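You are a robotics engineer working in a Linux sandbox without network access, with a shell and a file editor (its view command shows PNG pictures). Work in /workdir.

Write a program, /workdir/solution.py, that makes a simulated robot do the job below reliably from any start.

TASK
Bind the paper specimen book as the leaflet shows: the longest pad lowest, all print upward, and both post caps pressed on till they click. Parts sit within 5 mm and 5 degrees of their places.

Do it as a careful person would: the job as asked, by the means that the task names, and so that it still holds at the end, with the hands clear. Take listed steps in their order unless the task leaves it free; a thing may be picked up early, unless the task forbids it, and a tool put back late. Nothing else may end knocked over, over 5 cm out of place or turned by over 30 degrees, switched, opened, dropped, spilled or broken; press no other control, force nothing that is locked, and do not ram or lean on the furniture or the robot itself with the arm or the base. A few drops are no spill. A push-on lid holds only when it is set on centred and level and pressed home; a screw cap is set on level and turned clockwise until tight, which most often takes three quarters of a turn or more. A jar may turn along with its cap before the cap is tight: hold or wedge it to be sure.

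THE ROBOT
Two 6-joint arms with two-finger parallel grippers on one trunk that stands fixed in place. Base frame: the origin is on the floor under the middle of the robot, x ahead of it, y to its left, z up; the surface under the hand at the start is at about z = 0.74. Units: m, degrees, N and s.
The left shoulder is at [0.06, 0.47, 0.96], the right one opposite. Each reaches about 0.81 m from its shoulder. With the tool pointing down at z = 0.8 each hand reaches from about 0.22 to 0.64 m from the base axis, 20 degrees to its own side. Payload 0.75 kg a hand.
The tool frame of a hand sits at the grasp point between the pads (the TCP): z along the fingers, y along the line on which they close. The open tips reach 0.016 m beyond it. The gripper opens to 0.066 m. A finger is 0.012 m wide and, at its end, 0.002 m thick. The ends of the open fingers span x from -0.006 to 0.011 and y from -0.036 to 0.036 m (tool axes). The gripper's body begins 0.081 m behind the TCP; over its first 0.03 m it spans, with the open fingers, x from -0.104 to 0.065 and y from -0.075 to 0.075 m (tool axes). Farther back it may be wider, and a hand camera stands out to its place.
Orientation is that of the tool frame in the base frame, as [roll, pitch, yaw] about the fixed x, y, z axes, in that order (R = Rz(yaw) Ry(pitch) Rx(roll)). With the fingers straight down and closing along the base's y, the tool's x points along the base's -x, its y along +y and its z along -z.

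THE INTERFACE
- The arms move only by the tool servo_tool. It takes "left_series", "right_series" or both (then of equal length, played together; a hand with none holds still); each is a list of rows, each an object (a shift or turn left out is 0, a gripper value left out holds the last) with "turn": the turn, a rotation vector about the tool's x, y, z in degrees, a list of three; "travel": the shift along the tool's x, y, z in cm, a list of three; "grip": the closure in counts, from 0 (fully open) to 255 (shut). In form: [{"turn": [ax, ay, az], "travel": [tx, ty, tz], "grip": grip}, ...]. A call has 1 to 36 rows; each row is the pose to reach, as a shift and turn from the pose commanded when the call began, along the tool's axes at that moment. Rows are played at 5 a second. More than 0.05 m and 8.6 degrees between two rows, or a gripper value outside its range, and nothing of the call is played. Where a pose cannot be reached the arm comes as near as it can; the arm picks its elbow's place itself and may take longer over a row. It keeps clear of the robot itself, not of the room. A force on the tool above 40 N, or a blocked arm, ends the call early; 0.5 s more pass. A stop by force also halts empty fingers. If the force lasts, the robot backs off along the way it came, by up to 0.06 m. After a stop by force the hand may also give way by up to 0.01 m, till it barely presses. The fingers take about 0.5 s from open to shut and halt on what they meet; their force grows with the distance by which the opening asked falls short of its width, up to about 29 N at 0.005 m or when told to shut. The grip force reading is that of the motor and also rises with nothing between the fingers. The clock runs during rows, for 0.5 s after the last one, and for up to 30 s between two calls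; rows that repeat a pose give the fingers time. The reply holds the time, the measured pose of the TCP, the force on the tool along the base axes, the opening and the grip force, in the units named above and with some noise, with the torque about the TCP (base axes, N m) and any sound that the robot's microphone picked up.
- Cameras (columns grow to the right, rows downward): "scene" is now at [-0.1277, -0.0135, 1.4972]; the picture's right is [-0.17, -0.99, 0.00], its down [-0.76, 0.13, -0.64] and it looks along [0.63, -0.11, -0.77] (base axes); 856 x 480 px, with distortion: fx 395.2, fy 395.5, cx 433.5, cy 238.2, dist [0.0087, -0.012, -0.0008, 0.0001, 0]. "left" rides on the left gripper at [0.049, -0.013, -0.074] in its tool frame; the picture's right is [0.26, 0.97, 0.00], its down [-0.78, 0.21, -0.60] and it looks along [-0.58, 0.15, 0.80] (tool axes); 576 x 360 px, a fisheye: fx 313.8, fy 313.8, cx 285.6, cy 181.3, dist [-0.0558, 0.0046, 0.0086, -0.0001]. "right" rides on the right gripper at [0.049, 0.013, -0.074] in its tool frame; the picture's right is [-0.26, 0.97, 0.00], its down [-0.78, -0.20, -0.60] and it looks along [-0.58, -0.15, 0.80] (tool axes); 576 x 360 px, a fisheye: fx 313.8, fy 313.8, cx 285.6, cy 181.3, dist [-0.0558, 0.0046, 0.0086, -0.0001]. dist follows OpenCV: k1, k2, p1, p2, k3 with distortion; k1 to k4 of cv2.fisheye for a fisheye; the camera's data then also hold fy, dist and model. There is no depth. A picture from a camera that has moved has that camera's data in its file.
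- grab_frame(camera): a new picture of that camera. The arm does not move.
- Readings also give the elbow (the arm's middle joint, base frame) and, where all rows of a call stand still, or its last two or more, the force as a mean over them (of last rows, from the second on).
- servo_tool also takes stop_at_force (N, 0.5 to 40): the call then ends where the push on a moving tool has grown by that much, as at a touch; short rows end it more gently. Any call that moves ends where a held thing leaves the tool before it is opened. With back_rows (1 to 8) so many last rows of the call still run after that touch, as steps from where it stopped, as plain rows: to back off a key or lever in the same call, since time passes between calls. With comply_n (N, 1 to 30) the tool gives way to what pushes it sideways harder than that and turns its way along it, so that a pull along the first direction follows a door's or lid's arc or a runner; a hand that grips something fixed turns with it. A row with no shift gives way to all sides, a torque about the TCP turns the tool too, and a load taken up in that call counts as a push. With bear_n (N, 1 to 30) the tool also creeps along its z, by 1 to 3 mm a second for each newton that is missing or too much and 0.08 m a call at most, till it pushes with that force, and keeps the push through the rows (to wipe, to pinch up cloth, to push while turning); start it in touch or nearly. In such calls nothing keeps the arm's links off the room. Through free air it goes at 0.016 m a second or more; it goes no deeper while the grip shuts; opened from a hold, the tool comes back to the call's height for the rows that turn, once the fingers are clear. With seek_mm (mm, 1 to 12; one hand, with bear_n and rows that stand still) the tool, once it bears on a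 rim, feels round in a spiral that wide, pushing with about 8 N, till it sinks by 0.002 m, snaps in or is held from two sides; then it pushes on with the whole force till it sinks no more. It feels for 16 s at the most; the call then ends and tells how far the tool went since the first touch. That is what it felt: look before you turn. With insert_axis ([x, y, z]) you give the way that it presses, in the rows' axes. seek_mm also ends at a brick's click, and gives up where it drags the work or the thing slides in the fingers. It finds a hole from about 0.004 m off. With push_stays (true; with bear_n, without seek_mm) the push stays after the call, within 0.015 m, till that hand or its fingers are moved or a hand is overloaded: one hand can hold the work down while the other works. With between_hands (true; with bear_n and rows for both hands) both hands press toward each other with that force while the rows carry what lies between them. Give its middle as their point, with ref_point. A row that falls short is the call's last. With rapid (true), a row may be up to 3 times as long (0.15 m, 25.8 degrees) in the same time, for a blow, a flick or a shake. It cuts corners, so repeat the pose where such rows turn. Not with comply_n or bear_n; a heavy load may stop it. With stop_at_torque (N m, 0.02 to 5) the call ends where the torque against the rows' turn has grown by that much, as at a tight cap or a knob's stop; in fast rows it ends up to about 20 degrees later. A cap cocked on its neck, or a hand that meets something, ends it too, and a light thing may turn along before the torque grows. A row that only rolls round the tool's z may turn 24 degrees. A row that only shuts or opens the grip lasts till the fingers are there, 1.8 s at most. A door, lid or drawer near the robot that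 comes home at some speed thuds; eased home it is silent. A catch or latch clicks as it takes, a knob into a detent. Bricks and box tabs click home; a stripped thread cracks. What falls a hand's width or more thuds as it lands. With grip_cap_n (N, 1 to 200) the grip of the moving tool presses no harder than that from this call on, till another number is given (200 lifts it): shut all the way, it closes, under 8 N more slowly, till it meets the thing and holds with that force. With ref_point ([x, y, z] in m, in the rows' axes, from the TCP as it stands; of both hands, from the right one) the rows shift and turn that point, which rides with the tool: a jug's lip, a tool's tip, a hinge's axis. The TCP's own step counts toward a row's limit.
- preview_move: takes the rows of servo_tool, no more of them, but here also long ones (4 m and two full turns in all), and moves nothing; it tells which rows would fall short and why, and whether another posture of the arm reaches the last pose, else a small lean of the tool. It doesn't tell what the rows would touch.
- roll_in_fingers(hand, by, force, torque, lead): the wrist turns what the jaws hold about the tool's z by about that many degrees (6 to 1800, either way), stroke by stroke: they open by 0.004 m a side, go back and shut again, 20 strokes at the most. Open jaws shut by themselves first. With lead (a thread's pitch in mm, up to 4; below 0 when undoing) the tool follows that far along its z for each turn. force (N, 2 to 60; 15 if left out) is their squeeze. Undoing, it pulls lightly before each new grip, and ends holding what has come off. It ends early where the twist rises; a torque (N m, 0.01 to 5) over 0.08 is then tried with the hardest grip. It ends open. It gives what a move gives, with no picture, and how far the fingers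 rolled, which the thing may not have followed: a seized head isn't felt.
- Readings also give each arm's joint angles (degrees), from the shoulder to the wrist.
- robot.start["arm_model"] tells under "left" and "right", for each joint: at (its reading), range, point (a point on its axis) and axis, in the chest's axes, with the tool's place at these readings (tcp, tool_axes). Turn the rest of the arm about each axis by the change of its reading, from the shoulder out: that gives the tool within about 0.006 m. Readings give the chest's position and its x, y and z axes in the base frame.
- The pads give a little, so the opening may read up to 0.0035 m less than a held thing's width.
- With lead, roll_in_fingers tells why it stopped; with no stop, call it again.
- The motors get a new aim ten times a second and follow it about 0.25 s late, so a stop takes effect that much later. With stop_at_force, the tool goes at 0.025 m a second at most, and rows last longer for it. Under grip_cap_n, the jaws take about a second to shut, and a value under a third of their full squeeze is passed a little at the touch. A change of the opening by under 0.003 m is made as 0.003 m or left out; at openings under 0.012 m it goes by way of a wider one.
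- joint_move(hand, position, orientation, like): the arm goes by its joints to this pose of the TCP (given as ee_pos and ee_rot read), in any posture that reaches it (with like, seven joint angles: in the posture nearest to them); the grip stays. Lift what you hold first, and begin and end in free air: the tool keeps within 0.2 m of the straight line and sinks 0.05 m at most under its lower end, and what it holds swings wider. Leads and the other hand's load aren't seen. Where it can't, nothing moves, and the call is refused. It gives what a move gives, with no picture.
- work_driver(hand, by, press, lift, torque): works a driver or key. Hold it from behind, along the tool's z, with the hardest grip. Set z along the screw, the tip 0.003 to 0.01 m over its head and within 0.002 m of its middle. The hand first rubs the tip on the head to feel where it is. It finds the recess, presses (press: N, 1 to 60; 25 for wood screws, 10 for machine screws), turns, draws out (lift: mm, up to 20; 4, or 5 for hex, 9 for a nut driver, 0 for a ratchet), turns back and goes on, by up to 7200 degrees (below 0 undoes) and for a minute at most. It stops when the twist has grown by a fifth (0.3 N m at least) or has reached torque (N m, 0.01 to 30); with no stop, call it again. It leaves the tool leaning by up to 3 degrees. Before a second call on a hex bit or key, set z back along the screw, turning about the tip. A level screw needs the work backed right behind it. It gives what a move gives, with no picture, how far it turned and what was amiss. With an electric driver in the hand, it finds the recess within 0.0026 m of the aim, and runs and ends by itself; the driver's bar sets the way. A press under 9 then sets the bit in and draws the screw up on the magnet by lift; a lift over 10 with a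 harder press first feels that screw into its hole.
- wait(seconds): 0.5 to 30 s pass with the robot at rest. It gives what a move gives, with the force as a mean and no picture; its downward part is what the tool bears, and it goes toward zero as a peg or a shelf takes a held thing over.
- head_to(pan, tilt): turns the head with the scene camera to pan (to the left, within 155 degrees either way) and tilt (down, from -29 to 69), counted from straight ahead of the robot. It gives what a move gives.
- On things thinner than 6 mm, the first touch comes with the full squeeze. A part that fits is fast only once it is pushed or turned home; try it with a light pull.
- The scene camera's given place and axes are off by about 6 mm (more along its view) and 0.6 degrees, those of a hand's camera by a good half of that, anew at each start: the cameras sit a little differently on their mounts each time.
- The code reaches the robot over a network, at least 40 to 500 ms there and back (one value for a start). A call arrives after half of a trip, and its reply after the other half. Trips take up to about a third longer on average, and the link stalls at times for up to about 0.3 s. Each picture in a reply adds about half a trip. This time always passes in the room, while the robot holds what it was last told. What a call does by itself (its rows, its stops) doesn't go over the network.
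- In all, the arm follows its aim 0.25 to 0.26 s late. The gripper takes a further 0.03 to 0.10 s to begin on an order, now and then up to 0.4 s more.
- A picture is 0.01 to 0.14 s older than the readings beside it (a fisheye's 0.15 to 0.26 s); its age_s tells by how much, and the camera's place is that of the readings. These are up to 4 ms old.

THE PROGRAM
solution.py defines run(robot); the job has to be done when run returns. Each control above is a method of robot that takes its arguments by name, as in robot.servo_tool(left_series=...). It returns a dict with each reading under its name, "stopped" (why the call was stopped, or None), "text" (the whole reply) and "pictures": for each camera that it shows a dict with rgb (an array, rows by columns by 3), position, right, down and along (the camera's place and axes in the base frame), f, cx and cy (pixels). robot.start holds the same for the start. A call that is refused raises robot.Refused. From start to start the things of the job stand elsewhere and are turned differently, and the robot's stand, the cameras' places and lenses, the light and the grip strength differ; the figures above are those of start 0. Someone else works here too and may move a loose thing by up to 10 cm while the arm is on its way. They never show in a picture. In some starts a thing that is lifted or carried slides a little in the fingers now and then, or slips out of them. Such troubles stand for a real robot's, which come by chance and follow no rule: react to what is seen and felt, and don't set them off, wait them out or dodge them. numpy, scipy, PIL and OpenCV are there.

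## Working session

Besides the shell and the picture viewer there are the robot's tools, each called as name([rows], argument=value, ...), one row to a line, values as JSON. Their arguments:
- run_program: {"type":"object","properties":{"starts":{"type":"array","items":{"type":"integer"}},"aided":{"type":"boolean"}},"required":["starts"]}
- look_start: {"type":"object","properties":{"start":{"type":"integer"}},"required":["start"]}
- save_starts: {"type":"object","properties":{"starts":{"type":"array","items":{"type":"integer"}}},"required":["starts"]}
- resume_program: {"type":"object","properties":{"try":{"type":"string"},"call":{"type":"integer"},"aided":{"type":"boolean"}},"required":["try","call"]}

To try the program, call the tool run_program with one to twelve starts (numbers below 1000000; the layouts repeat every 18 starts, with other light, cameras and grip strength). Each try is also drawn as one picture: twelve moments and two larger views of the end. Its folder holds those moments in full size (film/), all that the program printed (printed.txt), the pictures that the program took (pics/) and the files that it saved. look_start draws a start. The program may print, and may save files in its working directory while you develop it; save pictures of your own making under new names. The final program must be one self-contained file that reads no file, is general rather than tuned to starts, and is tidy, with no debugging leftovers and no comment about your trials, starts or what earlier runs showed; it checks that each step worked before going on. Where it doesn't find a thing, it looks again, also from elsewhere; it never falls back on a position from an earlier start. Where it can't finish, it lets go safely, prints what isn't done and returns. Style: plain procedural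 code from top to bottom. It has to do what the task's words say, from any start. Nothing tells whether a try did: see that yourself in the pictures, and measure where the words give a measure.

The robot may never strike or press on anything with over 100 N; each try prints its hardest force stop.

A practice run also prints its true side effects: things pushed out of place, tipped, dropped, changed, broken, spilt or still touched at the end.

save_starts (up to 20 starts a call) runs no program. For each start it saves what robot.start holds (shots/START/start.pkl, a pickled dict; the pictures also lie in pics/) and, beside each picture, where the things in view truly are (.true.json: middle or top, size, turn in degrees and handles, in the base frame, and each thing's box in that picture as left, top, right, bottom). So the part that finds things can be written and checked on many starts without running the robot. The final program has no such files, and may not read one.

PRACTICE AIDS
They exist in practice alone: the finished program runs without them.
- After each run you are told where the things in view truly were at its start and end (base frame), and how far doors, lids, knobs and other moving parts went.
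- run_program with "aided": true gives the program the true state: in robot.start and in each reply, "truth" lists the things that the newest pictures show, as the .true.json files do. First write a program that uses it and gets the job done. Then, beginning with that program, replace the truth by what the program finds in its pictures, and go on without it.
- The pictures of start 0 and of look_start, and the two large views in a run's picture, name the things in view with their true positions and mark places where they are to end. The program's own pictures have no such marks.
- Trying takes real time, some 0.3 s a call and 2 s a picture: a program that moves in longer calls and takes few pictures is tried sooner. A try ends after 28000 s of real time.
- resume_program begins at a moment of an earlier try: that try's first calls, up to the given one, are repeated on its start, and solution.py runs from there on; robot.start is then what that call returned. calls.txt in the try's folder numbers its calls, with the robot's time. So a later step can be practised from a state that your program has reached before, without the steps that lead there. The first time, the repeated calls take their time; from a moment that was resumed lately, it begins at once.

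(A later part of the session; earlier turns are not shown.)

```bash
cd /workdir; cat src/p3.py src/p4.py
```

```text
# ---------------------------------------------------------------- surveying the table

CELL, MAP_CORNER, MAP_SHAPE = 2.5 * MM, np.array([0.0, -0.8]), (360, 640)
MAP = MAP_CORNER + CELL * np.moveaxis(np.indices(MAP_SHAPE), 0, -1)
STAND_FRONT, STAND_TOP = 0.175, 0.855
LEAFLET_WIDTH, LEAFLET_HEIGHT, LEAFLET_SLOPE = 0.42, 0.265, 2.0
# The cover may lie on its rest or on the table, and the bar's direction is hard to see.
LOOSER = {"cover": (1.3, 1.3, 30, 5, 5, 1.5), "bar": (1, 1, 1, 1, 1, 2.5)}


def on_map(grid, points):
    cell = np.clip((points[..., :2] - MAP_CORNER) / CELL + 0.5, 0, np.array(MAP_SHAPE) - 1)
    return grid[cell[..., 0].astype(int), cell[..., 1].astype(int)]


def lying(plans, height=TABLE):
    """Poses from an array of (x, y, yaw)."""
    poses = np.zeros(plans.shape[:-1] + (4, 4))
    poses[..., :3, :3] = spin_about(2, plans[..., 2])
    poses[..., :2, 3], poses[..., 2:, 3] = plans[..., :2], (height, 1)
    return poses


def outline(low, high, count=12):
    """Points round a rectangle."""
    xs, ys = np.linspace(low[0], high[0], count), np.linspace(low[1], high[1], count // 2)
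    return np.r_[lattice(xs, [low[1], high[1]], [0]), lattice([low[0], high[0]], ys, [0])]


def footprint(part, margin, counts=(12, 5)):
    return lattice(np.linspace(part.low[0] - margin, part.high[0] + margin, counts[0]),
                   np.linspace(part.low[1] - margin, part.high[1] + margin, counts[1]), [0])


def sort_colours(view):
    """Mark in a view the bare table, what is bright, and each layer's colour."""
    distances = {layer[0]: colour_distance(view, view.rgb, layer[4]) for layer in LAYERS}
    table = colour_distance(view, view.rgb, (0, 0, 0))
    nearest = np.minimum(table, np.min(list(distances.values()), 0))
    view.bare = (table <= nearest) & (table < 14)
    view.marks = {name: (d < np.minimum(table, 26)) & (d < nearest + 6)
                  for name, d in distances.items()}
    lighter = view.rgb - view.table
    view.bright = (lighter.min(2) > 18) & (np.ptp(lighter, axis=2) < 35)


def from_above(job, view, height, *images):
    """Lay these images out on the map, as if all that they show were at this height."""
    eye = where(view.camera, job.x)
    pixels = project(view.picture, apply(inv(eye), np.dstack([MAP, np.full(MAP_SHAPE, height)])))
    over_stand = eye[0, 3] + (MAP[..., 0] - eye[0, 3]) * (eye[2, 3] - STAND_TOP) / (
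        eye[2, 3] - height)
    shown = (MAP[..., 0] > STAND_FRONT) & ((over_stand > STAND_FRONT) | (eye[0, 3] > STAND_FRONT))
    return [sample(image * view.clear, pixels) * shown for image in images]


def best_place(rng, seeds, yaws, *terms):
    """The (x, y, yaw) at which each set of points gathers the most from its map, and that sum."""
    if not len(seeds):
        return None, 0.0
    seeds = rng.permutation(seeds)[:6000 // len(yaws), :2]
    plans = np.c_[np.repeat(seeds, len(yaws), 0), np.tile(yaws, len(seeds))]
    for scale in (1, 0.6, 0.3, 0.15, 0):
        score = sum(on_map(gain, apply(lying(plans), points)).mean(1) for gain, points in terms)
        leaders = plans[np.argsort(-score)[:8]]
        plans = np.repeat(leaders, 60, 0) + scale * rng.normal(0, (0.008, 0.008, 0.07), (480, 3))
        plans[::60] = leaders
    return leaders[0], score.max()


def leaflet_heights(job, points):
    local = apply(inv(job.leaflet), points)
    rise = np.clip(local[..., 0] * LEAFLET_SLOPE, 0, LEAFLET_HEIGHT)
    return TABLE + rise * (np.abs(local[..., 1]) < LEAFLET_WIDTH / 2 + 0.01)


def locate_leaflet(job, view):
    """The pose of the middle of the leaflet's foot, with x pointing behind it, or None."""
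    bright, bare = from_above(job, view, TABLE, view.bright, view.bare)
    seeds = MAP[(bright > 0.5) & (np.roll(bare, 4, 0) > 0.5) & (MAP[..., 0] > 0.5)]
    across = np.linspace(-0.5, 0.5, 40) * (LEAFLET_WIDTH - 0.01)
    around = np.r_[lattice([-0.003, -0.012], across, [0]),
                   lattice([0.003, 0.006], np.array([-0.52, 0.52]) * LEAFLET_WIDTH, [0])]
    plan, score = best_place(
        job.rng, seeds, np.arange(-30, 31, 3) * DEG, (0.5 * bare - bright, around),
        (np.maximum(bright, 0.6 - bare), lattice([0.003, 0.012, 0.02], across, [0])))
    return lying(plan) if score > 0.9 else None


def end_likeness(view, eye, part, T):
    """How much the picture looks as if the part's holes, or its posts, were where T puts them."""
    grey = view.rgb.mean(2)
    size = 2 * int(8 * MM * view.picture["f"] / norm(eye[:3, 3] - T[:3, 3])) + 3
    detail = np.abs(grey - cv2.medianBlur(np.uint8(grey), size))

    def seen(*axes):
        return sample(detail, project(view.picture, apply(inv(eye) @ T, lattice(*axes))))

    near = np.arange(-3, 3.1, 1.5) * MM
    if part.kind == "board":
        return max(seen([dx], [dy - HOLE_Y, dy + HOLE_Y], np.arange(10, 66, 4) * MM).mean()
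                   for dx in 2 * near for dy in 2 * near)
    holes = sum(seen(near, near + sign * HOLE_Y, [part.high[2]]).max() for sign in (-1, 1))
    return holes / 2 - 2 * seen(2 * near, 2 * near, [part.high[2]]).mean()


def end_for_end(part):
    return flat(part.low[0] + part.high[0], 0, 0, np.pi)


def open_spots(job, view, part, marked):
    """Those of the marked cells of the map at which a part may be looked for."""
    spots = np.c_[MAP[marked], np.full(marked.sum(), TABLE)]
    spots = spots[leaflet_heights(job, spots + (0.01, 0, 0)) <= TABLE]
    eye = where(view.camera, job.x)[:3, 3]
    return spots if part.bound else spots[~hidden(job, job.x, eye, spots, part, 3 * MM)]


def locate_cap(job, view, cap):
    """The pose of a cap, from its glint amid bare table, or None. Its last place comes first."""
    grey, bare = from_above(job, view, TABLE + CAP_HEIGHT, view.rgb.mean(2), view.bare)
    detail = grey - cv2.medianBlur(np.uint8(grey), 21)
    glint, plain = np.clip(detail / 40, 0, 1), bare * (np.abs(detail) < 15)
    dark = np.clip(-cv2.erode(detail, np.ones((3, 3))) / 25, 0, 1)
    last = norm(MAP - where(cap, job.x)[:2, 3], axis=2) < 12 * MM
    plan, score = best_place(
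        job.rng, open_spots(job, view, cap, glint > 0.6), [0],
        (glint * (1 + 0.3 * last), ring(SIDE, 0, 2 * MM, 8)["point"]),
        (0.7 * dark, ring(SIDE, 0, 10 * MM, 16)["point"]),
        (-1.5 * np.clip(detail / 20 - 0.5, 0, 1), ring(SIDE, 0, 13 * MM, 16)["point"]),
        (plain - 1, ring(SIDE, 0, 21 * MM, 24)["point"]))
    return lying(plan) if score > 1 else None


def locate_layer(job, view, part, level):
    """The pose of a layer from its colour and shape, or None. Bound pads show as steps."""
    own, bare, shown = from_above(job, view, level + part.high[2], view.marks[part.name],
                                  view.bare & ~view.bright, True)
    half, middle = (part.high - part.low) / 2, (part.low[0] + part.high[0]) / 2
    terms = [(gain, np.concatenate([outline(-half - d * MM, half + d * MM) for d in margins]))
             for gain, margins in ((own - bare + 0.5 * (1 - shown), (0, -8)),
                                   (0.5 * bare - own + 0.3 * (1 - shown), (4, 9)))]
    steps = job.parts[1:job.parts.index(part)] if part.bound else []
    for pad in steps:
        colour, = from_above(job, view, TABLE + pad.seat + pad.high[2], view.marks[pad.name])
        strip = lattice(pad.high[0] - middle - np.r_[4, 9, 14] * MM, np.arange(-2, 3) * 0.01, [0])
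        terms.append(((colour - 0.3) / len(steps), strip))
    believed = where(part, job.x)
    plan, score = best_place(job.rng, open_spots(job, view, part, own > 0.5),
                             yaw_of(believed) + np.arange(-80, 91, 10) * DEG, *terms)
    if score < 0.82:
        return None
    T = lying(plan, level) @ pose((-middle, 0, 0))
    ways = [T] if part.bound and part is not job.board else [T, T @ end_for_end(part)]
    return max(ways, key=lambda way: end_likeness(view, where(view.camera, job.x), part, way))


def seen_at(job, view, part, T):
    """Take a part to lie where a view shows it, so that it shares the error of that camera."""
    assume(job, part, T, LYING * LOOSER.get(part.kind, 1))
    ray = T[:3, 3] - where(view.camera, job.x)[:3, 3]
    motion = sensitivity(view.camera, job.x)
    shift = motion[:3] + np.cross(motion[3:].T, T[:3, 3]).T
    link = np.eye(len(job.x))
    link[part.slot[:3]] += T[:3, :3].T @ (shift - np.outer(ray, shift[2]) / ray[2])
    job.P = link @ job.P @ link.T


def bare_table(job, view):
    """The map of the largest even stretch of the table's colour."""
    change = cv2.morphologyEx(view.scaled[1], cv2.MORPH_GRADIENT, np.ones((3, 3))).max(2)
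    bare = from_above(job, view, TABLE, view.bare & (change < 12))[0] > 0.9
    _, labels, sizes, _ = cv2.connectedComponentsWithStats(np.uint8(bare), connectivity=4)
    return labels == 1 + sizes[1:, cv2.CC_STAT_AREA].argmax()


def command(job, name, **arguments):
    """Call the robot, and listen for clicks."""
    try:
        reply = getattr(job.robot, name)(**arguments)
    except job.robot.Refused as refusal:
        raise Setback(f"the robot refused: {refusal}") from refusal
    job.clicks += any(word in str(reply.get("heard")) for word in ("snap", "click"))
    return reply


def take_picture(job, camera):
    arm = camera.parent
    name = arm.name if arm else "scene"
    picture = command(job, "grab_frame", camera=name)["pictures"][name]
    if arm:
        note_pose(job, arm, picture_pose(picture) @ inv(camera.anchor))
    else:
        camera.anchor = picture_pose(picture)
    return new_view(job, picture, camera)


def agrees(part, found, believed):
    """Whether a part was found where it was believed to be, either way round."""
    if part.kind == "cap":
        return norm((found - believed)[:2, 3]) < 10 * MM
    middle = (part.low + part.high) / 2
    turn = abs((inv(believed) @ found)[1, 0]) * part.high[0]
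    return max(norm((apply(found, middle) - apply(believed, middle))[:2]), turn) < 10 * MM


def find_book(job, view):
    """Find the board, or what is bound so far by its topmost long layer."""
    layer = [part for part in job.parts if part.bound and part.kind not in ("bar", "cap")][-1]
    found = locate_layer(job, view, layer, TABLE + layer.seat)
    if found is not None and not (job.board.known and agrees(layer, found, where(layer, job.x))):
        seen_at(job, view, job.board, raised(found, -layer.seat))
        job.board.tries.clear()


def find_parts(job, view, parts):
    """Find these loose parts. One that doesn't show is still taken to be where it was."""
    eye = where(view.camera, job.x)[:3, 3]
    earlier = {part: where(part, job.x) for part in parts if part.known}
    for part in parts:
        part.known = False
    for part, T in earlier.items():
        if hidden(job, job.x, eye, apply(raised(T, part.high[2]), footprint(part, 0))).mean() > 0.3:
            part.known = True
    for part in [part for part in parts if not part.known]:
        found = locate_cap(job, view, part) if part.kind == "cap" else locate_layer(
            job, view, part, TABLE + (part.kind == "cover") * REST_HEIGHT / 2)
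        if found is not None:
            if part in earlier and agrees(part, found, earlier[part]):
                found = earlier[part]
            else:
                part.tries.clear()
            seen_at(job, view, part, found)
    for part in earlier:
        part.known = True


def survey(job):
    """Look over the table with the head camera."""
    view = take_picture(job, job.head)
    sort_colours(view)
    leaflet = locate_leaflet(job, view)
    job.leaflet, job.table = job.leaflet if leaflet is None else leaflet, bare_table(job, view)
    if job.leaflet is None:
        raise Setback("the leaflet is not to be seen")
    find_book(job, view)
    find_parts(job, view, [part for part in job.parts if not part.bound])


def match_anew(job, view, part):
    """Match a part that may have been pushed a little, or that lies the other way round."""
    if part.parent and not part.bound:
        loosen(job, part, spread(4, 5))
        return match_body(job, view, part)
    body = job.board if part.bound and part.kind != "cap" else part
    T, parent = where(body, job.x), body.parent
    starts = [flat(x * MM, y * MM, 0) for x, y in ((0, 0), (14, 0), (-14, 0), (0, 10), (0, -10))]
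    if body.kind in ("pad", "cover") or body is job.top is job.board:
        starts.append(end_for_end(body))
    for start in starts:
        assume(job, body, T @ start, LYING * LOOSER.get(body.kind, 1), parent)
        fit = match_body(job, view, part)
        if fit and start[0, 0] < 0:
            raise Setback(f"the {part.name} lies the other way round")
        if fit:
            return fit
    assume(job, body, T, LYING, parent)
    body.known = parent is not None


def look(job, arm, *wanted):
    """Match what a hand's camera shows. Raises if a wanted part is not where it was."""
    view = take_picture(job, arm.camera)
    if arm.grip == 0:
        match_body(job, view, arm.fingers)
    for part in wanted:
        if not (match_body(job, view, part) or match_anew(job, view, part)):
            raise Setback(f"the {part.name} is not where it was")
    others = {part: edges_in_view(job, view, part) * (1 + 3 * (part is job.top))
              for part in job.parts if part.known and part not in wanted and part.kind != "cap"}
    others = [part for part in sorted(others, key=others.get, reverse=True) if others[part] > 40]
    return sum(bool(match_body(job, view, part)) for part in others[:4])


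# ---------------------------------------------------------------- moving the arms

JOINT_LOW = np.array([-170, -60, 14, -170, 5, -173]) * DEG
JOINT_HIGH = np.array([170, 80.5, 160, 170, 124, 173]) * DEG
FINGERTIPS = np.array([TIP_X, 0, TIP_Z])


def readings_for(job, arm, T):
    """The joint readings at which the tool truly is at T, or at each of an array of poses."""
    own = job.x[arm.slot]
    q = joints_for(arm, T @ inv(nudge(own[9:])))
    return q - joint_errors(q, own)


def leeway(q):
    """Degrees that the joints keep from their limits; the shoulder's count double."""
    return (np.minimum(q - JOINT_LOW, JOINT_HIGH - q) * (1, 2, 1, 1, 1, 1)).min(-1) / DEG


def joint_aims(arm, q, way):
    """The aims that overcome weight and friction, for joints that go this way or stay (0)."""
    radius = wrist_radius(q)
    weight = np.array([0, -2.91 * radius, -0.32, 0, 0, 0])
    friction = np.array([0.17, 0.3 + 1.85 * radius, 0.44, 0.1, 0.2, 0.3])
    return q + (weight + way * friction) * DEG + (arm.lag * [1 - way, 1 + way]).sum(0) / 2


def take_reply(job, arm, reply):
    note_pose(job, arm, read_pose(reply, arm.name))
    arm.opening, arm.parked = reply[arm.name + "_opening"], False


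def send(job, arm, aims, **options):
    """Play these aims as rows, split up to keep within the limits on rows and calls."""
    poses, last = [], arm.aim
    for aim in aims:
        step = as_six(inv(last) @ aim)
        count = int(max(norm(step[:3]) / 0.045, norm(step[3:]) / (8 * DEG))) + 1
        poses += [last @ nudge(step * (k + 1) / count) for k in range(count)]
        last = aim
    while poses:
        rows = []
        for aim in poses[:36]:
            step = as_six(inv(arm.aim) @ aim)
            if norm(step[3:]) > 150 * DEG:
                break
            rows.append({"travel": (100 * step[:3]).tolist(), "turn": (step[3:] / DEG).tolist(),
                         "grip": arm.grip})
        reply = command(job, "servo_tool", **{arm.name + "_series": rows}, **options)
        take_reply(job, arm, reply)
        arm.aim, poses = poses[len(rows) - 1], poses[len(rows):]
        if reply["stopped"] or "bear_n" in options:
            arm.aim = forward(arm, arm.q)
        if reply["stopped"]:
            raise Setback(f"the {arm.name} arm was stopped: {reply['stopped']}")


def reset_aim(job, arm):
    """Make sure of the aim from which the rows count, by a move in the joints."""
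    angles = Rotation.from_matrix(arm.aim[:3, :3]).as_euler("xyz", degrees=True)
    with suppress(Setback):
        take_reply(job, arm, command(job, "joint_move", hand=arm.name, orientation=angles.tolist(),
                                     position=arm.aim[:3, 3].tolist()))


def line(arm, start, end, step):
    """Poses along a straight line, turning the way that the wrist's range allows."""
    first, last = joints_for(arm, start), joints_for(arm, end)
    turn = np.abs(last - first)[3:].max() + abs(last[0] - first[0])
    count = int(max(norm(end[:3, 3] - start[:3, 3]) / step, turn / (7.5 * DEG))) + 1
    return [pose(start[:3, 3] + share * (end[:3, 3] - start[:3, 3]),
                 forward(arm, first + share * (last - first))[:3, :3])
            for share in np.arange(1, count + 1) / count]


def follow(job, arm, readings):
    """Lead the joints through these readings and come to rest at the last."""
    if leeway(readings[-1]) < -2:
        raise Setback(f"the {arm.name} arm does not reach that far")
    aims, reached = [], arm.q
    for q in readings:
        turns = np.abs(q - reached) > np.array([0.15, 0.15, 0.15, 0.3, 0.2, 0.5]) * DEG
        arm.way = np.where(turns, np.sign(q - reached), arm.way)
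        reached = np.where(turns, q, reached)
        aims.append(forward(arm, joint_aims(arm, q, arm.way)))
    send(job, arm, aims + aims[-1:] * 2)


def move(job, arm, T, step=0.015):
    follow(job, arm, readings_for(job, arm, np.array(line(arm, where(arm, job.x), T, step))))


def shoulder_turn(arm, point, drop):
    """The turn of the joints by which the shoulder alone lowers a point."""
    return np.eye(6)[1] * drop / norm(point[:2] - arm.shoulder[:2])


def come_down(job, arm, T):
    """Stop just above T, each joint turning steadily one way, and learn how the joints lag."""
    end, top = (readings_for(job, arm, raised(T, height)) - shoulder_turn(arm, T[:3, 3], 5 * MM)
                for height in (0, 5 * MM))
    top -= np.where([0, 1, 1, 0, 1, 0], np.sign(end - top), 1) * DEG
    follow(job, arm, [top, top] + list(np.linspace(top, end, 7)))
    arm.lag += 0.4 * np.clip(end - arm.q, -0.6 * DEG, 0.6 * DEG) * [arm.way < 0, arm.way > 0]


def inch(job, arm, turn, extra=0.0):
    """Turn some joints a little, while friction holds the others."""
    q, arm.way = arm.q, np.zeros(6)
    still, going = joint_aims(arm, q, arm.way), joint_aims(arm, q + turn, np.sign(turn)) + extra
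    aims = [still + share * (going - still) for share in (0.5, 0.7, 0.85, 1, 1)]
    send(job, arm, [forward(arm, aim) for aim in aims + [joint_aims(arm, q + turn, arm.way)]])


def dip(job, arm, spot, height):
    """Bring a spot of the tool to this height by the shoulder alone, or gently as near as it goes."""
    for _ in range(2):
        now = apply(where(arm, job.x), spot)
        if abs(now[2] - height) > 0.8 * MM:
            turn = shoulder_turn(arm, now, now[2] - height)
            inch(job, arm, turn, 0.08 * DEG * np.sign(turn))


def land(job, arm, T, spot, within, beyond=0.0):
    """From just above, bring a spot of the tool to where it is at T, and on beyond that.

    Azimuth and wrist correct the place, and the shoulder alone makes the last of the way.
    """
    goal, extra, joints = apply(T, spot), np.zeros((2, 6)), np.eye(6)[[0, 4, 1]]
    for _ in range(8):
        q, now = arm.q, apply(where(arm, job.x), spot)
        J = np.array([apply(forward(arm, q + 1e-6 * axis) - forward(arm, q), spot) / 1e-6
                      for axis in joints]).T
        turns = np.linalg.solve(J, goal - now)[:2]
        errors = np.abs(turns) * norm(J[:, :2], axis=0)
        if norm(errors) < within:
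            break
        if norm(errors) > 12 * MM:
            raise Setback(f"the {arm.name} arm does not follow its aim")
        turn = (turns * (errors > 0.6 * within)) @ joints[:2]
        ways = np.array([turn < 0, turn > 0])
        inch(job, arm, turn, (extra * ways).sum(0) - 0.04 * DEG * np.sign(turn) * joints[0])
        stuck = np.abs(arm.q - q) < 0.3 * np.abs(turn)
        extra += ways * (0.5 * (q + turn - arm.q) + 0.04 * DEG * np.sign(turn) * stuck)
    dip(job, arm, spot, goal[2] - beyond)


def set_opening(job, arm, opening):
    arm.grip = int(round(255 * (1 - opening / FULL_OPENING)))
    send(job, arm, [arm.aim] * 5)
```

```bash
cd /workdir; cat src/p5.py src/p6.py
```

```text
# ---------------------------------------------------------------- planning

HOVER = 0.075
FINGER_POINTS = np.concatenate([finger_corners(FULL_OPENING, sign, np.r_[0, 1, 2, 4, 6, 8] * 0.01)
                                for sign in (-1, 1)])
BODY_POINTS = np.r_[lattice(np.linspace(-0.045, 0.065, 5), np.linspace(-0.075, 0.075, 7), [-0.081]),
                    lattice([-0.104, -0.075], np.linspace(-0.05, 0.05, 5), [-0.095])]


def obstacles(job, left_out=(), as_bound=()):
    """Maps of the heights that the fingers, and the body of the hand, have to keep above."""
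    cells = np.dstack([MAP, np.full(MAP_SHAPE, TABLE)])
    heights = leaflet_heights(job, cells)
    parts = [part for part in job.parts + [job.rest] if part.known and part not in left_out]
    boxes = [(raised(where(job.board, job.x), part.seat) if part in as_bound
              else where(part, job.x), part.low, part.high) for part in parts]
    if job.board in parts:
        posts = np.array([POST_RADIUS, HOLE_Y + POST_RADIUS, POST_TOP])
        boxes.append((where(job.board, job.x), -posts, posts))
    for T, low, high in boxes:
        local = apply(inv(T), cells)[..., :2]
        inside = ((local > low[:2]) & (local < high[:2])).all(-1)
        heights[inside] = np.maximum(heights[inside], T[2, 3] + high[2])
    near, far = (cv2.dilate(heights, cv2.getStructuringElement(cv2.MORPH_ELLIPSE, (size, size)))
                 for size in (5, 13))
    near[near <= TABLE], far = 0, far + 0.01
    near[MAP[..., 0] < STAND_FRONT] = far[MAP[..., 0] < STAND_FRONT] = STAND_TOP
    return Record(fingers=near, body=far)


def clear_of(heights, poses, points, margin=0.0):
    points = apply(poses, points)
    return (points[..., 2] > on_map(heights, points) + margin).all(1)


def ease(job, arm, tools, heights, rise=HOVER):
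    """The joints' leeway at these tool poses and above them; zero where the hand has no room."""
    room = np.maximum(0, np.minimum(leeway(readings_for(job, arm, tools)),
                                    leeway(readings_for(job, arm, raised(tools, rise)))))
    for grid, points in ((heights.body, BODY_POINTS), (heights.fingers, FINGER_POINTS)):
        room[room > 0] *= clear_of(grid, tools[room > 0], points)
    return room


def new_grip(part, use, along, turn=0, pitch=0):
    """A place for the fingertips on a part: astride it, or on top of it to drag it."""
    height = {"cap": 3 * MM, "bar": 1.5 * MM, "pad": 1.5 * MM}.get(part.kind, -2 * MM)
    if use == "drag":
        height = part.high[2]
    tool = pose((along, 0, height + 5.5 * MM * abs(np.sin(pitch * DEG))),
                pointing_down(turn * DEG, pitch * DEG)) @ pose(-FINGERTIPS)
    off_middle = abs(along - (part.low[0] + part.high[0]) / 2)
    return Record(use=use, tool=tool, turn=turn * DEG, key=(use, along, turn, pitch),
                  width=(part.high - part.low)[int(turn % 180 == 0)],
                  cost=abs(pitch + 5) / 25 + 30 * off_middle + 4 * (use == "drag"))


def grips_for(part, use):
    """All grips by which a part can be bound, carried or dragged."""
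    middle, length = (part.low[0] + part.high[0]) / 2, part.high[0] - part.low[0]
    if use == "bind":
        if part.kind in ("cap", "bar"):
            return [new_grip(part, use, 0, turn)
                    for turn in range(0, 360, 30 if part.kind == "cap" else 180)]
        return [new_grip(part, use, 4 * MM + 0.1 * max(0, length - 0.1))]
    if use == "drag":
        return [new_grip(part, use, middle, turn, pitch) for turn in range(0, 360, 30)
                for pitch in (-35, -20, 20, 35) if part.kind not in ("cap", "cover")]
    turns = range(0, 360, {"cap": 30, "bar": 90}.get(part.kind, 180))
    shifts = [0] if length < 0.05 else [0, -0.2 * length, 0.2 * length]
    return [new_grip(part, use, middle + shift, turn, pitch) for shift in shifts for turn in turns
            for pitch in (0, -18, 18, -35, 35)
            if part.kind != "board" or (shift >= 0 and pitch * np.cos(turn * DEG) <= 0)]


def binding_ease(job, arm, boards, heights):
    """How freely an arm can work at the posts, for each of these poses of the board."""
    corners = [pose((x, y, z), pointing_down(0)) @ pose(-FINGERTIPS)
               for x, y, z in ((0.02, 0, 0.004), (0, -HOLE_Y, 0.06), (0, HOLE_Y, 0.06))]
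    return np.min([ease(job, arm, boards @ tool, heights, 0.095 - tool[2, 3] + TIP_Z)
                   for tool in corners], 0)


def binders(job):
    """The arms that can work at the posts where the board now lies."""
    heights = obstacles(job, job.parts + [job.rest])
    return [arm for arm in job.arms
            if binding_ease(job, arm, where(job.board, job.x)[None], heights)[0] > 10]


def strain(room):
    return 12 / np.maximum(room, 1e-3)


def usable_grips(job, part, use, arms, heights):
    """The arms and grips that get at a part where it lies, each with its cost."""
    grips, found = grips_for(part, use), []
    tools = where(part, job.x) @ np.array([grip.tool for grip in grips]).reshape(-1, 4, 4)
    for arm in arms:
        for grip, room in zip(grips, ease(job, arm, tools, heights)):
            failures = part.tries[arm.name, grip.key]
            if room > 3 and failures < 3:
                found.append((grip.cost + strain(room) + 2 * failures, arm, grip))
    return sorted(found, key=lambda option: option[0])


def work_left(job, part, places, heights):
    """A cost for what is still to do before a part can be bound from each of these places."""
    def best(use, arms):
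        return np.max([ease(job, arm, places @ grip.tool, heights)
                       for arm in arms for grip in grips_for(part, use)
                       if use == "bind" or grip.key[2] % 90 == 0], 0)

    if part is job.board:
        arms = job.arms
        ready = np.max([binding_ease(job, arm, places, heights) for arm in arms], 0) - 14
    else:
        arms = binders(job)
        ready = best("bind", arms) - 7
    middles = apply(places, [(part.low + part.high) / 2])[:, 0]
    distance = np.min([norm(middles - arm.shoulder, axis=1) for arm in job.arms], 0)
    return np.min([strain(ready) * (1 + 3 * (part is job.board)),
                   10 + strain(best("carry", arms) - 7),
                   20 + strain(best("carry", job.arms) - 7), 40 * distance + 10], 0)


def free_places(job, part, heights, margin):
    """A sample of poses in which a part would lie on bare table, with a margin round it."""
    local = apply(inv(where(part, job.x)), np.dstack([MAP, np.full(MAP_SHAPE, TABLE)]))[..., :2]
    own = ((local > part.low[:2] - 0.015) & (local < part.high[:2] + 0.015)).all(-1)
    free = (job.table | own) & (heights.fingers == 0)
    places = lying(job.rng.uniform((0.24, -0.45, -np.pi), (0.62, 0.45, np.pi), (150000, 3)))
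    for counts in ((2, 2), (4, 3), (18, 7)):
        places = places[on_map(free, apply(places, footprint(part, margin, counts))).all(1)]
    return places[:3000]


def drag_places(job, part, heights):
    """A sample of poses to which a part can be slid in a straight line."""
    shifts = lying(job.rng.uniform((-0.1, -0.1, 0), (0.1, 0.1, 0), (600, 3)), 0)
    now = where(part, job.x)
    for share in np.linspace(0.3, 1, 8):
        points = apply(now, footprint(part, 2 * MM, (18, 7))) + share * shifts[:, None, :3, 3]
        shifts = shifts[((on_map(heights.fingers, points) == 0) & (points[..., 0] > 0.23)).all(1)]
    return shifts @ now


def going_with(job, part):
    """What does not count as an obstacle when this part is taken."""
    if part.bound:
        return [other for other in job.parts if other.bound]
    return [part]


def plan_shift(job, part, aside=False):
    """The cost, arm, grip and place of the move that brings a part nearest to being bound.

    A part that is put aside keeps out of the middle, where things go from arm to arm.
    """
    heights, now, plans = obstacles(job, going_with(job, part)), where(part, job.x), []
    for use, margin, penalty in (("carry", 0.015, 0), ("carry", 0.004, 2), ("drag", 0, 0)):
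        options = usable_grips(job, part, use, job.arms, heights)
        if not options or any(plan[0] < 4 + penalty for plan in plans):
            continue
        places = (drag_places(job, part, heights) if use == "drag"
                  else free_places(job, part, heights, margin))
        if len(places):
            way = apply(places - now, footprint(part, 0, (2, 2)))
            left = work_left(job, part, places, heights) + 5 * norm(way, axis=2).max(1) + penalty
            off_middle = np.abs(apply(places, footprint(part, 0, (5, 2)))[..., 1]).min(1)
            left += aside * 150 * np.maximum(0, 0.16 - off_middle)
            for cost, arm, grip in options[:24]:
                total = cost + left + strain(ease(job, arm, places @ grip.tool, heights) - 3)
                plans.append((total.min(), arm, grip, places[total.argmin()]))
    return min([plan for plan in plans if plan[0] < 100], key=lambda plan: plan[0], default=None)


def plan_step(job):
    """The next thing to do: a part, an arm, a grip, and a place for it unless it is bound."""
    loose = [part for part in job.parts if not part.bound and part.known]
    part = loose[0] if binders(job) else job.board
    for later in loose[1:] if part is not job.board else ():
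        in_turn = obstacles(job, [later], job.parts[:job.parts.index(later)])
        if not usable_grips(job, later, "carry", job.arms, in_turn) and (
                usable_grips(job, later, "carry", job.arms, obstacles(job, [later]))):
            plan = plan_shift(job, later, aside=True)
            if plan:
                return (later,) + plan[1:]
    heights = obstacles(job, going_with(job, part))
    if part is not job.board:
        for _, arm, grip in usable_grips(job, part, "bind", binders(job), heights):
            return part, arm, grip, None
    plan = plan_shift(job, part)
    if plan and work_left(job, part, plan[3][None], heights)[0] < max(
            9, work_left(job, part, where(part, job.x)[None], heights)[0] - 1):
        return (part,) + plan[1:]
    target = (where(part, job.x)[:3, 3] + (0.35, 0, TABLE)) / 2 if plan is None else (0.35, 0, 0)
    for other in sorted(loose, key=lambda other: norm(where(other, job.x)[:3, 3] - target)):
        clearing = other is not part and other.kind != "cover" and plan_shift(job, other, True)
        if clearing and norm(clearing[3][:3, 3] - where(other, job.x)[:3, 3]) > 0.08:
            return (other,) + clearing[1:]
    raise Setback(f"no arm gets at the {part.name}")


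def lifted(job, arm, T, level):
    """T, raised towards this level as far as the arm reaches."""
    options = np.array([raised(T, h) for h in np.linspace(0, max(0, level - T[2, 3]), 12)])
    return options[np.flatnonzero(np.r_[True, leeway(readings_for(job, arm, options[1:])) > 1])[-1]]


def plan_route(job, arm, goal):
    """The lowest clear way up, across and down, turning nearer to the shoulder if need be."""
    start, heights, points = where(arm, job.x), obstacles(job, [arm.held]), FINGER_POINTS
    if arm.held:
        points = np.r_[points, apply(inv(start) @ where(arm.held, job.x), footprint(arm.held, 0))]
    for level in np.arange(0.845, 1.0, 0.025):
        first, last = lifted(job, arm, start, level), lifted(job, arm, goal, level)
        ends = joints_for(arm, np.array([first, last]))
        azimuth = ends[:, 0].mean()
        for radius in (0, 0.48, 0.4, 0.32):
            spot = np.r_[arm.shoulder[:2] + radius * spin_about(2, azimuth)[:2, 0], level]
            turning = [pose(spot, pointing_down(azimuth - spin)) for spin in ends[:, 5] if radius]
            stops = [first] + turning + [last]
            way = np.concatenate([line(arm, a, b, 0.03 if arm.held else 0.04)
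                                  for a, b in zip(stops, stops[1:])])
            if (clear_of(heights.body, way, points, 0.012).all()
                    and clear_of(heights.body, way, BODY_POINTS, 0.01).all()
                    and leeway(readings_for(job, arm, way)).min() > -1):
                return np.concatenate([line(arm, start, first, 0.015), way,
                                       line(arm, last, goal, 0.02)])
    raise Setback(f"the {arm.name} arm has no clear way")


def travel(job, arm, goal):
    if arm.parked:
        reset_aim(job, arm)
    follow(job, arm, readings_for(job, arm, plan_route(job, arm, goal)))


# ---------------------------------------------------------------- handling the parts

def park(job, arm):
    """Take a hand out of the head camera's view."""
    if not arm.parked:
        T = pose((0.28, np.sign(arm.shoulder[1]) * 0.55, 1.05), pointing_down(0))
        if job.leaflet is None:
            move(job, arm, T, 0.03)
        else:
            travel(job, arm, T)
        arm.parked = True


def go_to_lookout(job, arm, radius, inward, turn):
    """Hold the hand's camera high over the table, this many degrees towards the middle."""
    azimuth = -np.sign(arm.shoulder[1]) * inward * DEG
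    spot = np.r_[arm.shoulder[:2] + radius * spin_about(2, azimuth)[:2, 0], 0.92]
    travel(job, arm, pose(spot, pointing_down(azimuth * (1 - turn), -15 * DEG)))


def calibrate(job, arm):
    """Learn the errors of an arm from the parts, before it goes near to any."""
    matches = 0
    for radius, inward, turn in ((0.42, 35, 0), (0.44, 55, 2), (0.48, 45, 1), (0.4, 10, -3)):
        if matches < 8:
            go_to_lookout(job, arm, radius, inward, turn)
            matches += look(job, arm)
    if matches < 3:
        raise Setback(f"the {arm.name} hand's camera makes out no parts")
    arm.calibrated = True


def search(job, part):
    """Look for a part with the hands' cameras."""
    for arm in job.arms:
        for radius, inward in ((0.45, 55), (0.52, 30), (0.45, 0), (0.33, 35)):
            go_to_lookout(job, arm, radius, inward, 0)
            view = take_picture(job, arm.camera)
            sort_colours(view)
            if part is job.board:
                find_book(job, view)
            else:
                find_parts(job, view, [part])
            if part.known:
                return
        park(job, arm)
    raise Setback(f"the {part.name} is nowhere to be seen")


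def allow_slip(job, arm, shift):
    """The held part may have slid between the fingers, and turned about the line through them."""
    frame = inv(where(arm.held, job.x)) @ where(arm, job.x) @ pose(FINGERTIPS - (0, 0, 3 * MM))
    loosen(job, arm.held, shift * spread([1, 0.2, 1], [0.45, 3, 0.45]), frame)


def tool_for(job, arm, T):
    """The tool pose that puts the held part at T."""
    return T @ inv(where(arm.held, job.x)) @ where(arm, job.x)


def rise(job, arm, height):
    now = where(arm, job.x)
    move(job, arm, lifted(job, arm, now, now[2, 3] + height), 0.01)


def reach_for(job, arm, part, grip):
    """Look a part over on the way down, and stop with the fingertips just above their place."""
    shown = job.top if part.bound else part
    part.tries[arm.name, grip.key] += 1
    travel(job, arm, raised(where(part, job.x) @ grip.tool, HOVER))
    look(job, arm, shown)
    move(job, arm, raised(where(part, job.x) @ grip.tool, 0.022))
    look(job, arm, shown)
    tool = where(part, job.x) @ grip.tool
    follow(job, arm, readings_for(job, arm, np.array(
        [raised(tool, height * MM) for height in (18, 16, 13, 10, 8, 6, 4.5, 3)])))


def take(job, arm, part, grip):
    """Grip a part and lift it. A cap shows its distance poorly, so the table is felt first."""
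    reach_for(job, arm, part, grip)
    tool = where(part, job.x) @ grip.tool
    land(job, arm, tool, FINGERTIPS, 1.5 * MM, 10 * MM * (part.kind == "cap"))
    if part.kind == "cap":
        note_touch(job, arm, FINGER_POINTS, part.anchor[2, 3])
        dip(job, arm, FINGERTIPS, apply(tool, FINGERTIPS)[2])
    set_opening(job, arm, 0)
    if abs(arm.opening - grip.width + 1 * MM) > 3 * MM:
        raise Setback(f"the fingers missed the {part.name}")
    origin, tool = where(part, job.x), where(arm, job.x)
    arm.held, arm.hold = part, Record(origin=origin, tool=inv(origin) @ tool, opening=arm.opening)
    if part.kind == "cover" and origin[2, 3] > TABLE + REST_HEIGHT / 2:
        assume(job, job.rest, origin, LYING)
    alike = flat(0, 0, 0, grip.turn * (grip.use == "bind"))
    if part.kind == "cap":
        between = pose((*apply(tool, FINGERTIPS)[:2], origin[2, 3]), origin[:3, :3])
        assume(job, part, between @ alike, spread([1.5, 0.3, 0.3], 0.5), arm)
    else:
        assume(job, part, origin @ alike, spread([1.5, 1.5, 0.5], [0.5, 0.5, 1.5]), arm)
    rise(job, arm, 0.03)


def let_go(job, arm, opening=FULL_OPENING):
    part, arm.held = arm.held, None
    assume(job, part, where(part, job.x), LYING)
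    set_opening(job, arm, opening)


def put_down(job, arm, T):
    part, tool = arm.held, T @ arm.hold.tool
    travel(job, arm, raised(tool, 0.03))
    move(job, arm, raised(tool, 0.006), 0.006)
    land(job, arm, tool, FINGERTIPS, 3 * MM, 2 * MM)
    let_go(job, arm)
    assume(job, part, T, LYING)
    rise(job, arm, 0.04)


def drag(job, arm, part, grip, T):
    """Press two fingertips on a part and slide it over the table."""
    reach_for(job, arm, part, grip)
    set_opening(job, arm, 0.012 if part.kind == "bar" else 0.028)
    press = raised(where(part, job.x) @ grip.tool, -6 * MM)
    move(job, arm, press, 0.003)
    poses = line(arm, press, raised(T @ grip.tool, -6 * MM), 0.006)
    follow(job, arm, readings_for(job, arm, np.array(poses)))
    assume(job, part, T, LYING)
    rise(job, arm, 0.04)
    set_opening(job, arm, FULL_OPENING)


# ---------------------------------------------------------------- binding

def in_book(job, part):
    return inv(where(job.board, job.x)) @ where(part, job.x)


def over_posts(job, arm, height, back=0.0):
    return tool_for(job, arm, where(job.board, job.x) @ pose((back, arm.held.side, height)))


def look_at_both(job, arm, looseness, *wanted):
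    """See how the held part and the book now stand to each other."""
    allow_slip(job, arm, looseness * (0.15 if arm.held.kind == "cap" else 1))
    loosen(job, job.board, spread([1, 1, 0], [0, 0, 1]) * looseness)
    look(job, arm, arm.held, *wanted)
    if tilt_of(inv(where(arm, job.x) @ pose(R=pointing_down(0)))
               @ where(arm.held, job.x)) > 16 * DEG:
        raise Setback(f"the {arm.held.name} has slipped in the fingers")


def enter_posts(job, arm):
    """Get the held part's holes over the tips of the posts. After misses, aim a little aside."""
    part = arm.held
    travel(job, arm, over_posts(job, arm, POST_TOP + 0.02, 0.012))
    for aside in ((0, 0), (0, 0), (0.8, 0), (-0.8, 0), (0, 0.8), (0, -0.8), (1.5, 0), (-1.5, 0)):
        offset = pose(where(job.board, job.x)[:3, :2] @ aside * MM)
        look_at_both(job, arm, 2, job.top)
        come_down(job, arm, offset @ over_posts(job, arm, POST_TOP))
        look_at_both(job, arm, 0.2)
        holes = (inv(where(arm, job.x)) @ where(part, job.x))[:3, 3]
        land(job, arm, offset @ over_posts(job, arm, POST_TOP), holes, 0.4 * MM, 4.5 * MM)
        look_at_both(job, arm, 1)
        if in_book(job, part)[2, 3] < POST_TOP - 2.3 * MM:
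            return
        if part.kind == "cap":
            allow_slip(job, arm, 1)
            note_touch(job, part, [(0, 0, 0)], TABLE + POST_TOP)
        rise(job, arm, 0.012)
        move(job, arm, over_posts(job, arm, POST_TOP + 0.02, 0.012))
    raise Setback(f"the {part.name} does not go on the posts")


def add_to_book(job, arm, opening):
    part = arm.held
    let_go(job, arm, opening)
    part.bound = True
    assume(job, part, where(job.board, job.x) @ pose((0, part.side, part.seat)),
           spread([0.2, 0.2, 0.2], [0.1, 0.1, 0.7]), job.board)


def holds_on(arm):
    return arm.held is not None and arm.opening > arm.hold.opening - 4 * MM


def check_flat(job, arm, part):
    """See from above whether the topmost layer lies flat on the one below."""
    loosen(job, job.board, spread([1.5, 1.5, 0], [0, 0, 1.5]))
    loosen(job, part, spread([0, 0, 2], [1, 2, 1]))
    look(job, arm, part)
    T = in_book(job, part)
    part.home = abs(T[2, 3] - part.seat) < 2.5 * MM and tilt_of(T) < 3 * DEG
    if not part.home:
        raise Setback(f"the {part.name} does not lie flat")


def thread(job, arm):
    """Lower the held layer down the posts on to the book, and let go of it."""
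    part = arm.held
    enter_posts(job, arm)
    tips = apply(inv(where(part, job.x)) @ where(arm, job.x), FINGERTIPS)
    height = part.seat + max(0, 0.5 * MM - tips[2])
    with suppress(Setback):
        for _ in range(3):
            if in_book(job, part)[2, 3] > height + 2.5 * MM:
                move(job, arm, over_posts(job, arm, height), 0.004)
    add_to_book(job, arm, FULL_OPENING)
    job.top.rim, part.rim = layer_rim(job.top, posts=False), layer_rim(part, posts=True)
    job.top = part
    rise(job, arm, TABLE + POST_TOP + 0.02 - apply(where(arm, job.x), FINGERTIPS)[2])
    check_flat(job, arm, part)


def bear_down(job, arm, cap):
    """Press ever harder, until the cap clicks."""
    for force in (15, 22, 30):
        if not cap.home:
            send(job, arm, [arm.aim] * 9, bear_n=force)
            cap.home = job.clicks > cap.clicks_before


def fit_cap(job, arm):
    """Set the held cap on its post and press it on."""
    cap = arm.held
    cap.clicks_before = job.clicks
    enter_posts(job, arm)
    try:
        bear_down(job, arm, cap)
    finally:
        add_to_book(job, arm, 0.03)
    rise(job, arm, 0.04)
    reset_aim(job, arm)
    set_opening(job, arm, FULL_OPENING)


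def press_home(job, arm, part):
    """Press a part that sits on the posts from above, with the fingers shut."""
    part.tries["press"] += 1
    spot = (0.026 * (part.kind in ("pad", "cover")), part.side, part.seat + part.high[2] + 2 * MM)
    tool = pose(spot, pointing_down(0)) @ pose(-FINGERTIPS)
    travel(job, arm, raised(where(job.board, job.x) @ tool, POST_TOP + 0.035 - spot[2]))
    loosen(job, job.board, spread([4, 4, 0], [0, 0, 3]))
    look(job, arm, job.top)
    set_opening(job, arm, 0)
    move(job, arm, raised(where(job.board, job.x) @ tool, 0.012), 0.006)
    come_down(job, arm, where(job.board, job.x) @ tool)
    land(job, arm, where(job.board, job.x) @ tool, FINGERTIPS, 1 * MM, 5 * MM)
    if part.kind == "cap":
        bear_down(job, arm, part)
    rise(job, arm, POST_TOP + 0.03 - spot[2])
    reset_aim(job, arm)
    set_opening(job, arm, FULL_OPENING)
    if part.kind != "cap":
        check_flat(job, arm, part)
    elif not part.home:
        raise Setback(f"the {part.name} does not click")


# ---------------------------------------------------------------- the job

def recover(job, arm):
    """Put back what a hand holds, open it and lift it."""
    try:
        if holds_on(arm):
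            rise(job, arm, max(0.02, TABLE + POST_TOP + 0.02 - where(arm.held, job.x)[2, 3]))
            reset_aim(job, arm)
            put_down(job, arm, arm.hold.origin)
    except Setback as setback:
        print("While putting back:", setback)
    if arm.held:
        part = arm.held
        let_go(job, arm)
        part.known = False
    if not arm.parked:
        set_opening(job, arm, FULL_OPENING)
        rise(job, arm, 0.06)
        reset_aim(job, arm)


def still_to_do(job):
    return [part for part in job.parts if not part.home and part.tries["press"] < 3]


def next_step(job):
    for arm in job.arms:
        park(job, arm)
    survey(job)
    for arm in job.arms:
        if not arm.calibrated:
            return calibrate(job, arm)
    due = still_to_do(job)[0]
    for part in (job.board, due):
        if not part.known:
            search(job, part)
            for arm in job.arms:
                park(job, arm)
    if due.bound and binders(job):
        return press_home(job, binders(job)[0], due)
    part, arm, grip, place = plan_step(job)
    if grip.use == "drag":
        return drag(job, arm, part, grip, place)
    take(job, arm, part, grip)
    if grip.use == "carry":
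        put_down(job, arm, place)
        part.tries.clear()
    elif part.kind == "cap":
        fit_cap(job, arm)
    else:
        thread(job, arm)


def run(robot):
    job = new_job(robot)
    robot.head_to(pan=0, tilt=50)
    setbacks = 0
    for _ in range(100):
        if not still_to_do(job) or setbacks > 8:
            break
        try:
            next_step(job)
        except Setback as setback:
            print("Setback:", setback)
            setbacks += 1
            for arm in job.arms:
                with suppress(Setback):
                    recover(job, arm)
    for arm in job.arms:
        with suppress(Setback):
            park(job, arm)
    missing = [part.name for part in job.parts if not part.home]
    print("Not in place: " + ", ".join(missing) if missing else "The book is bound.")
```

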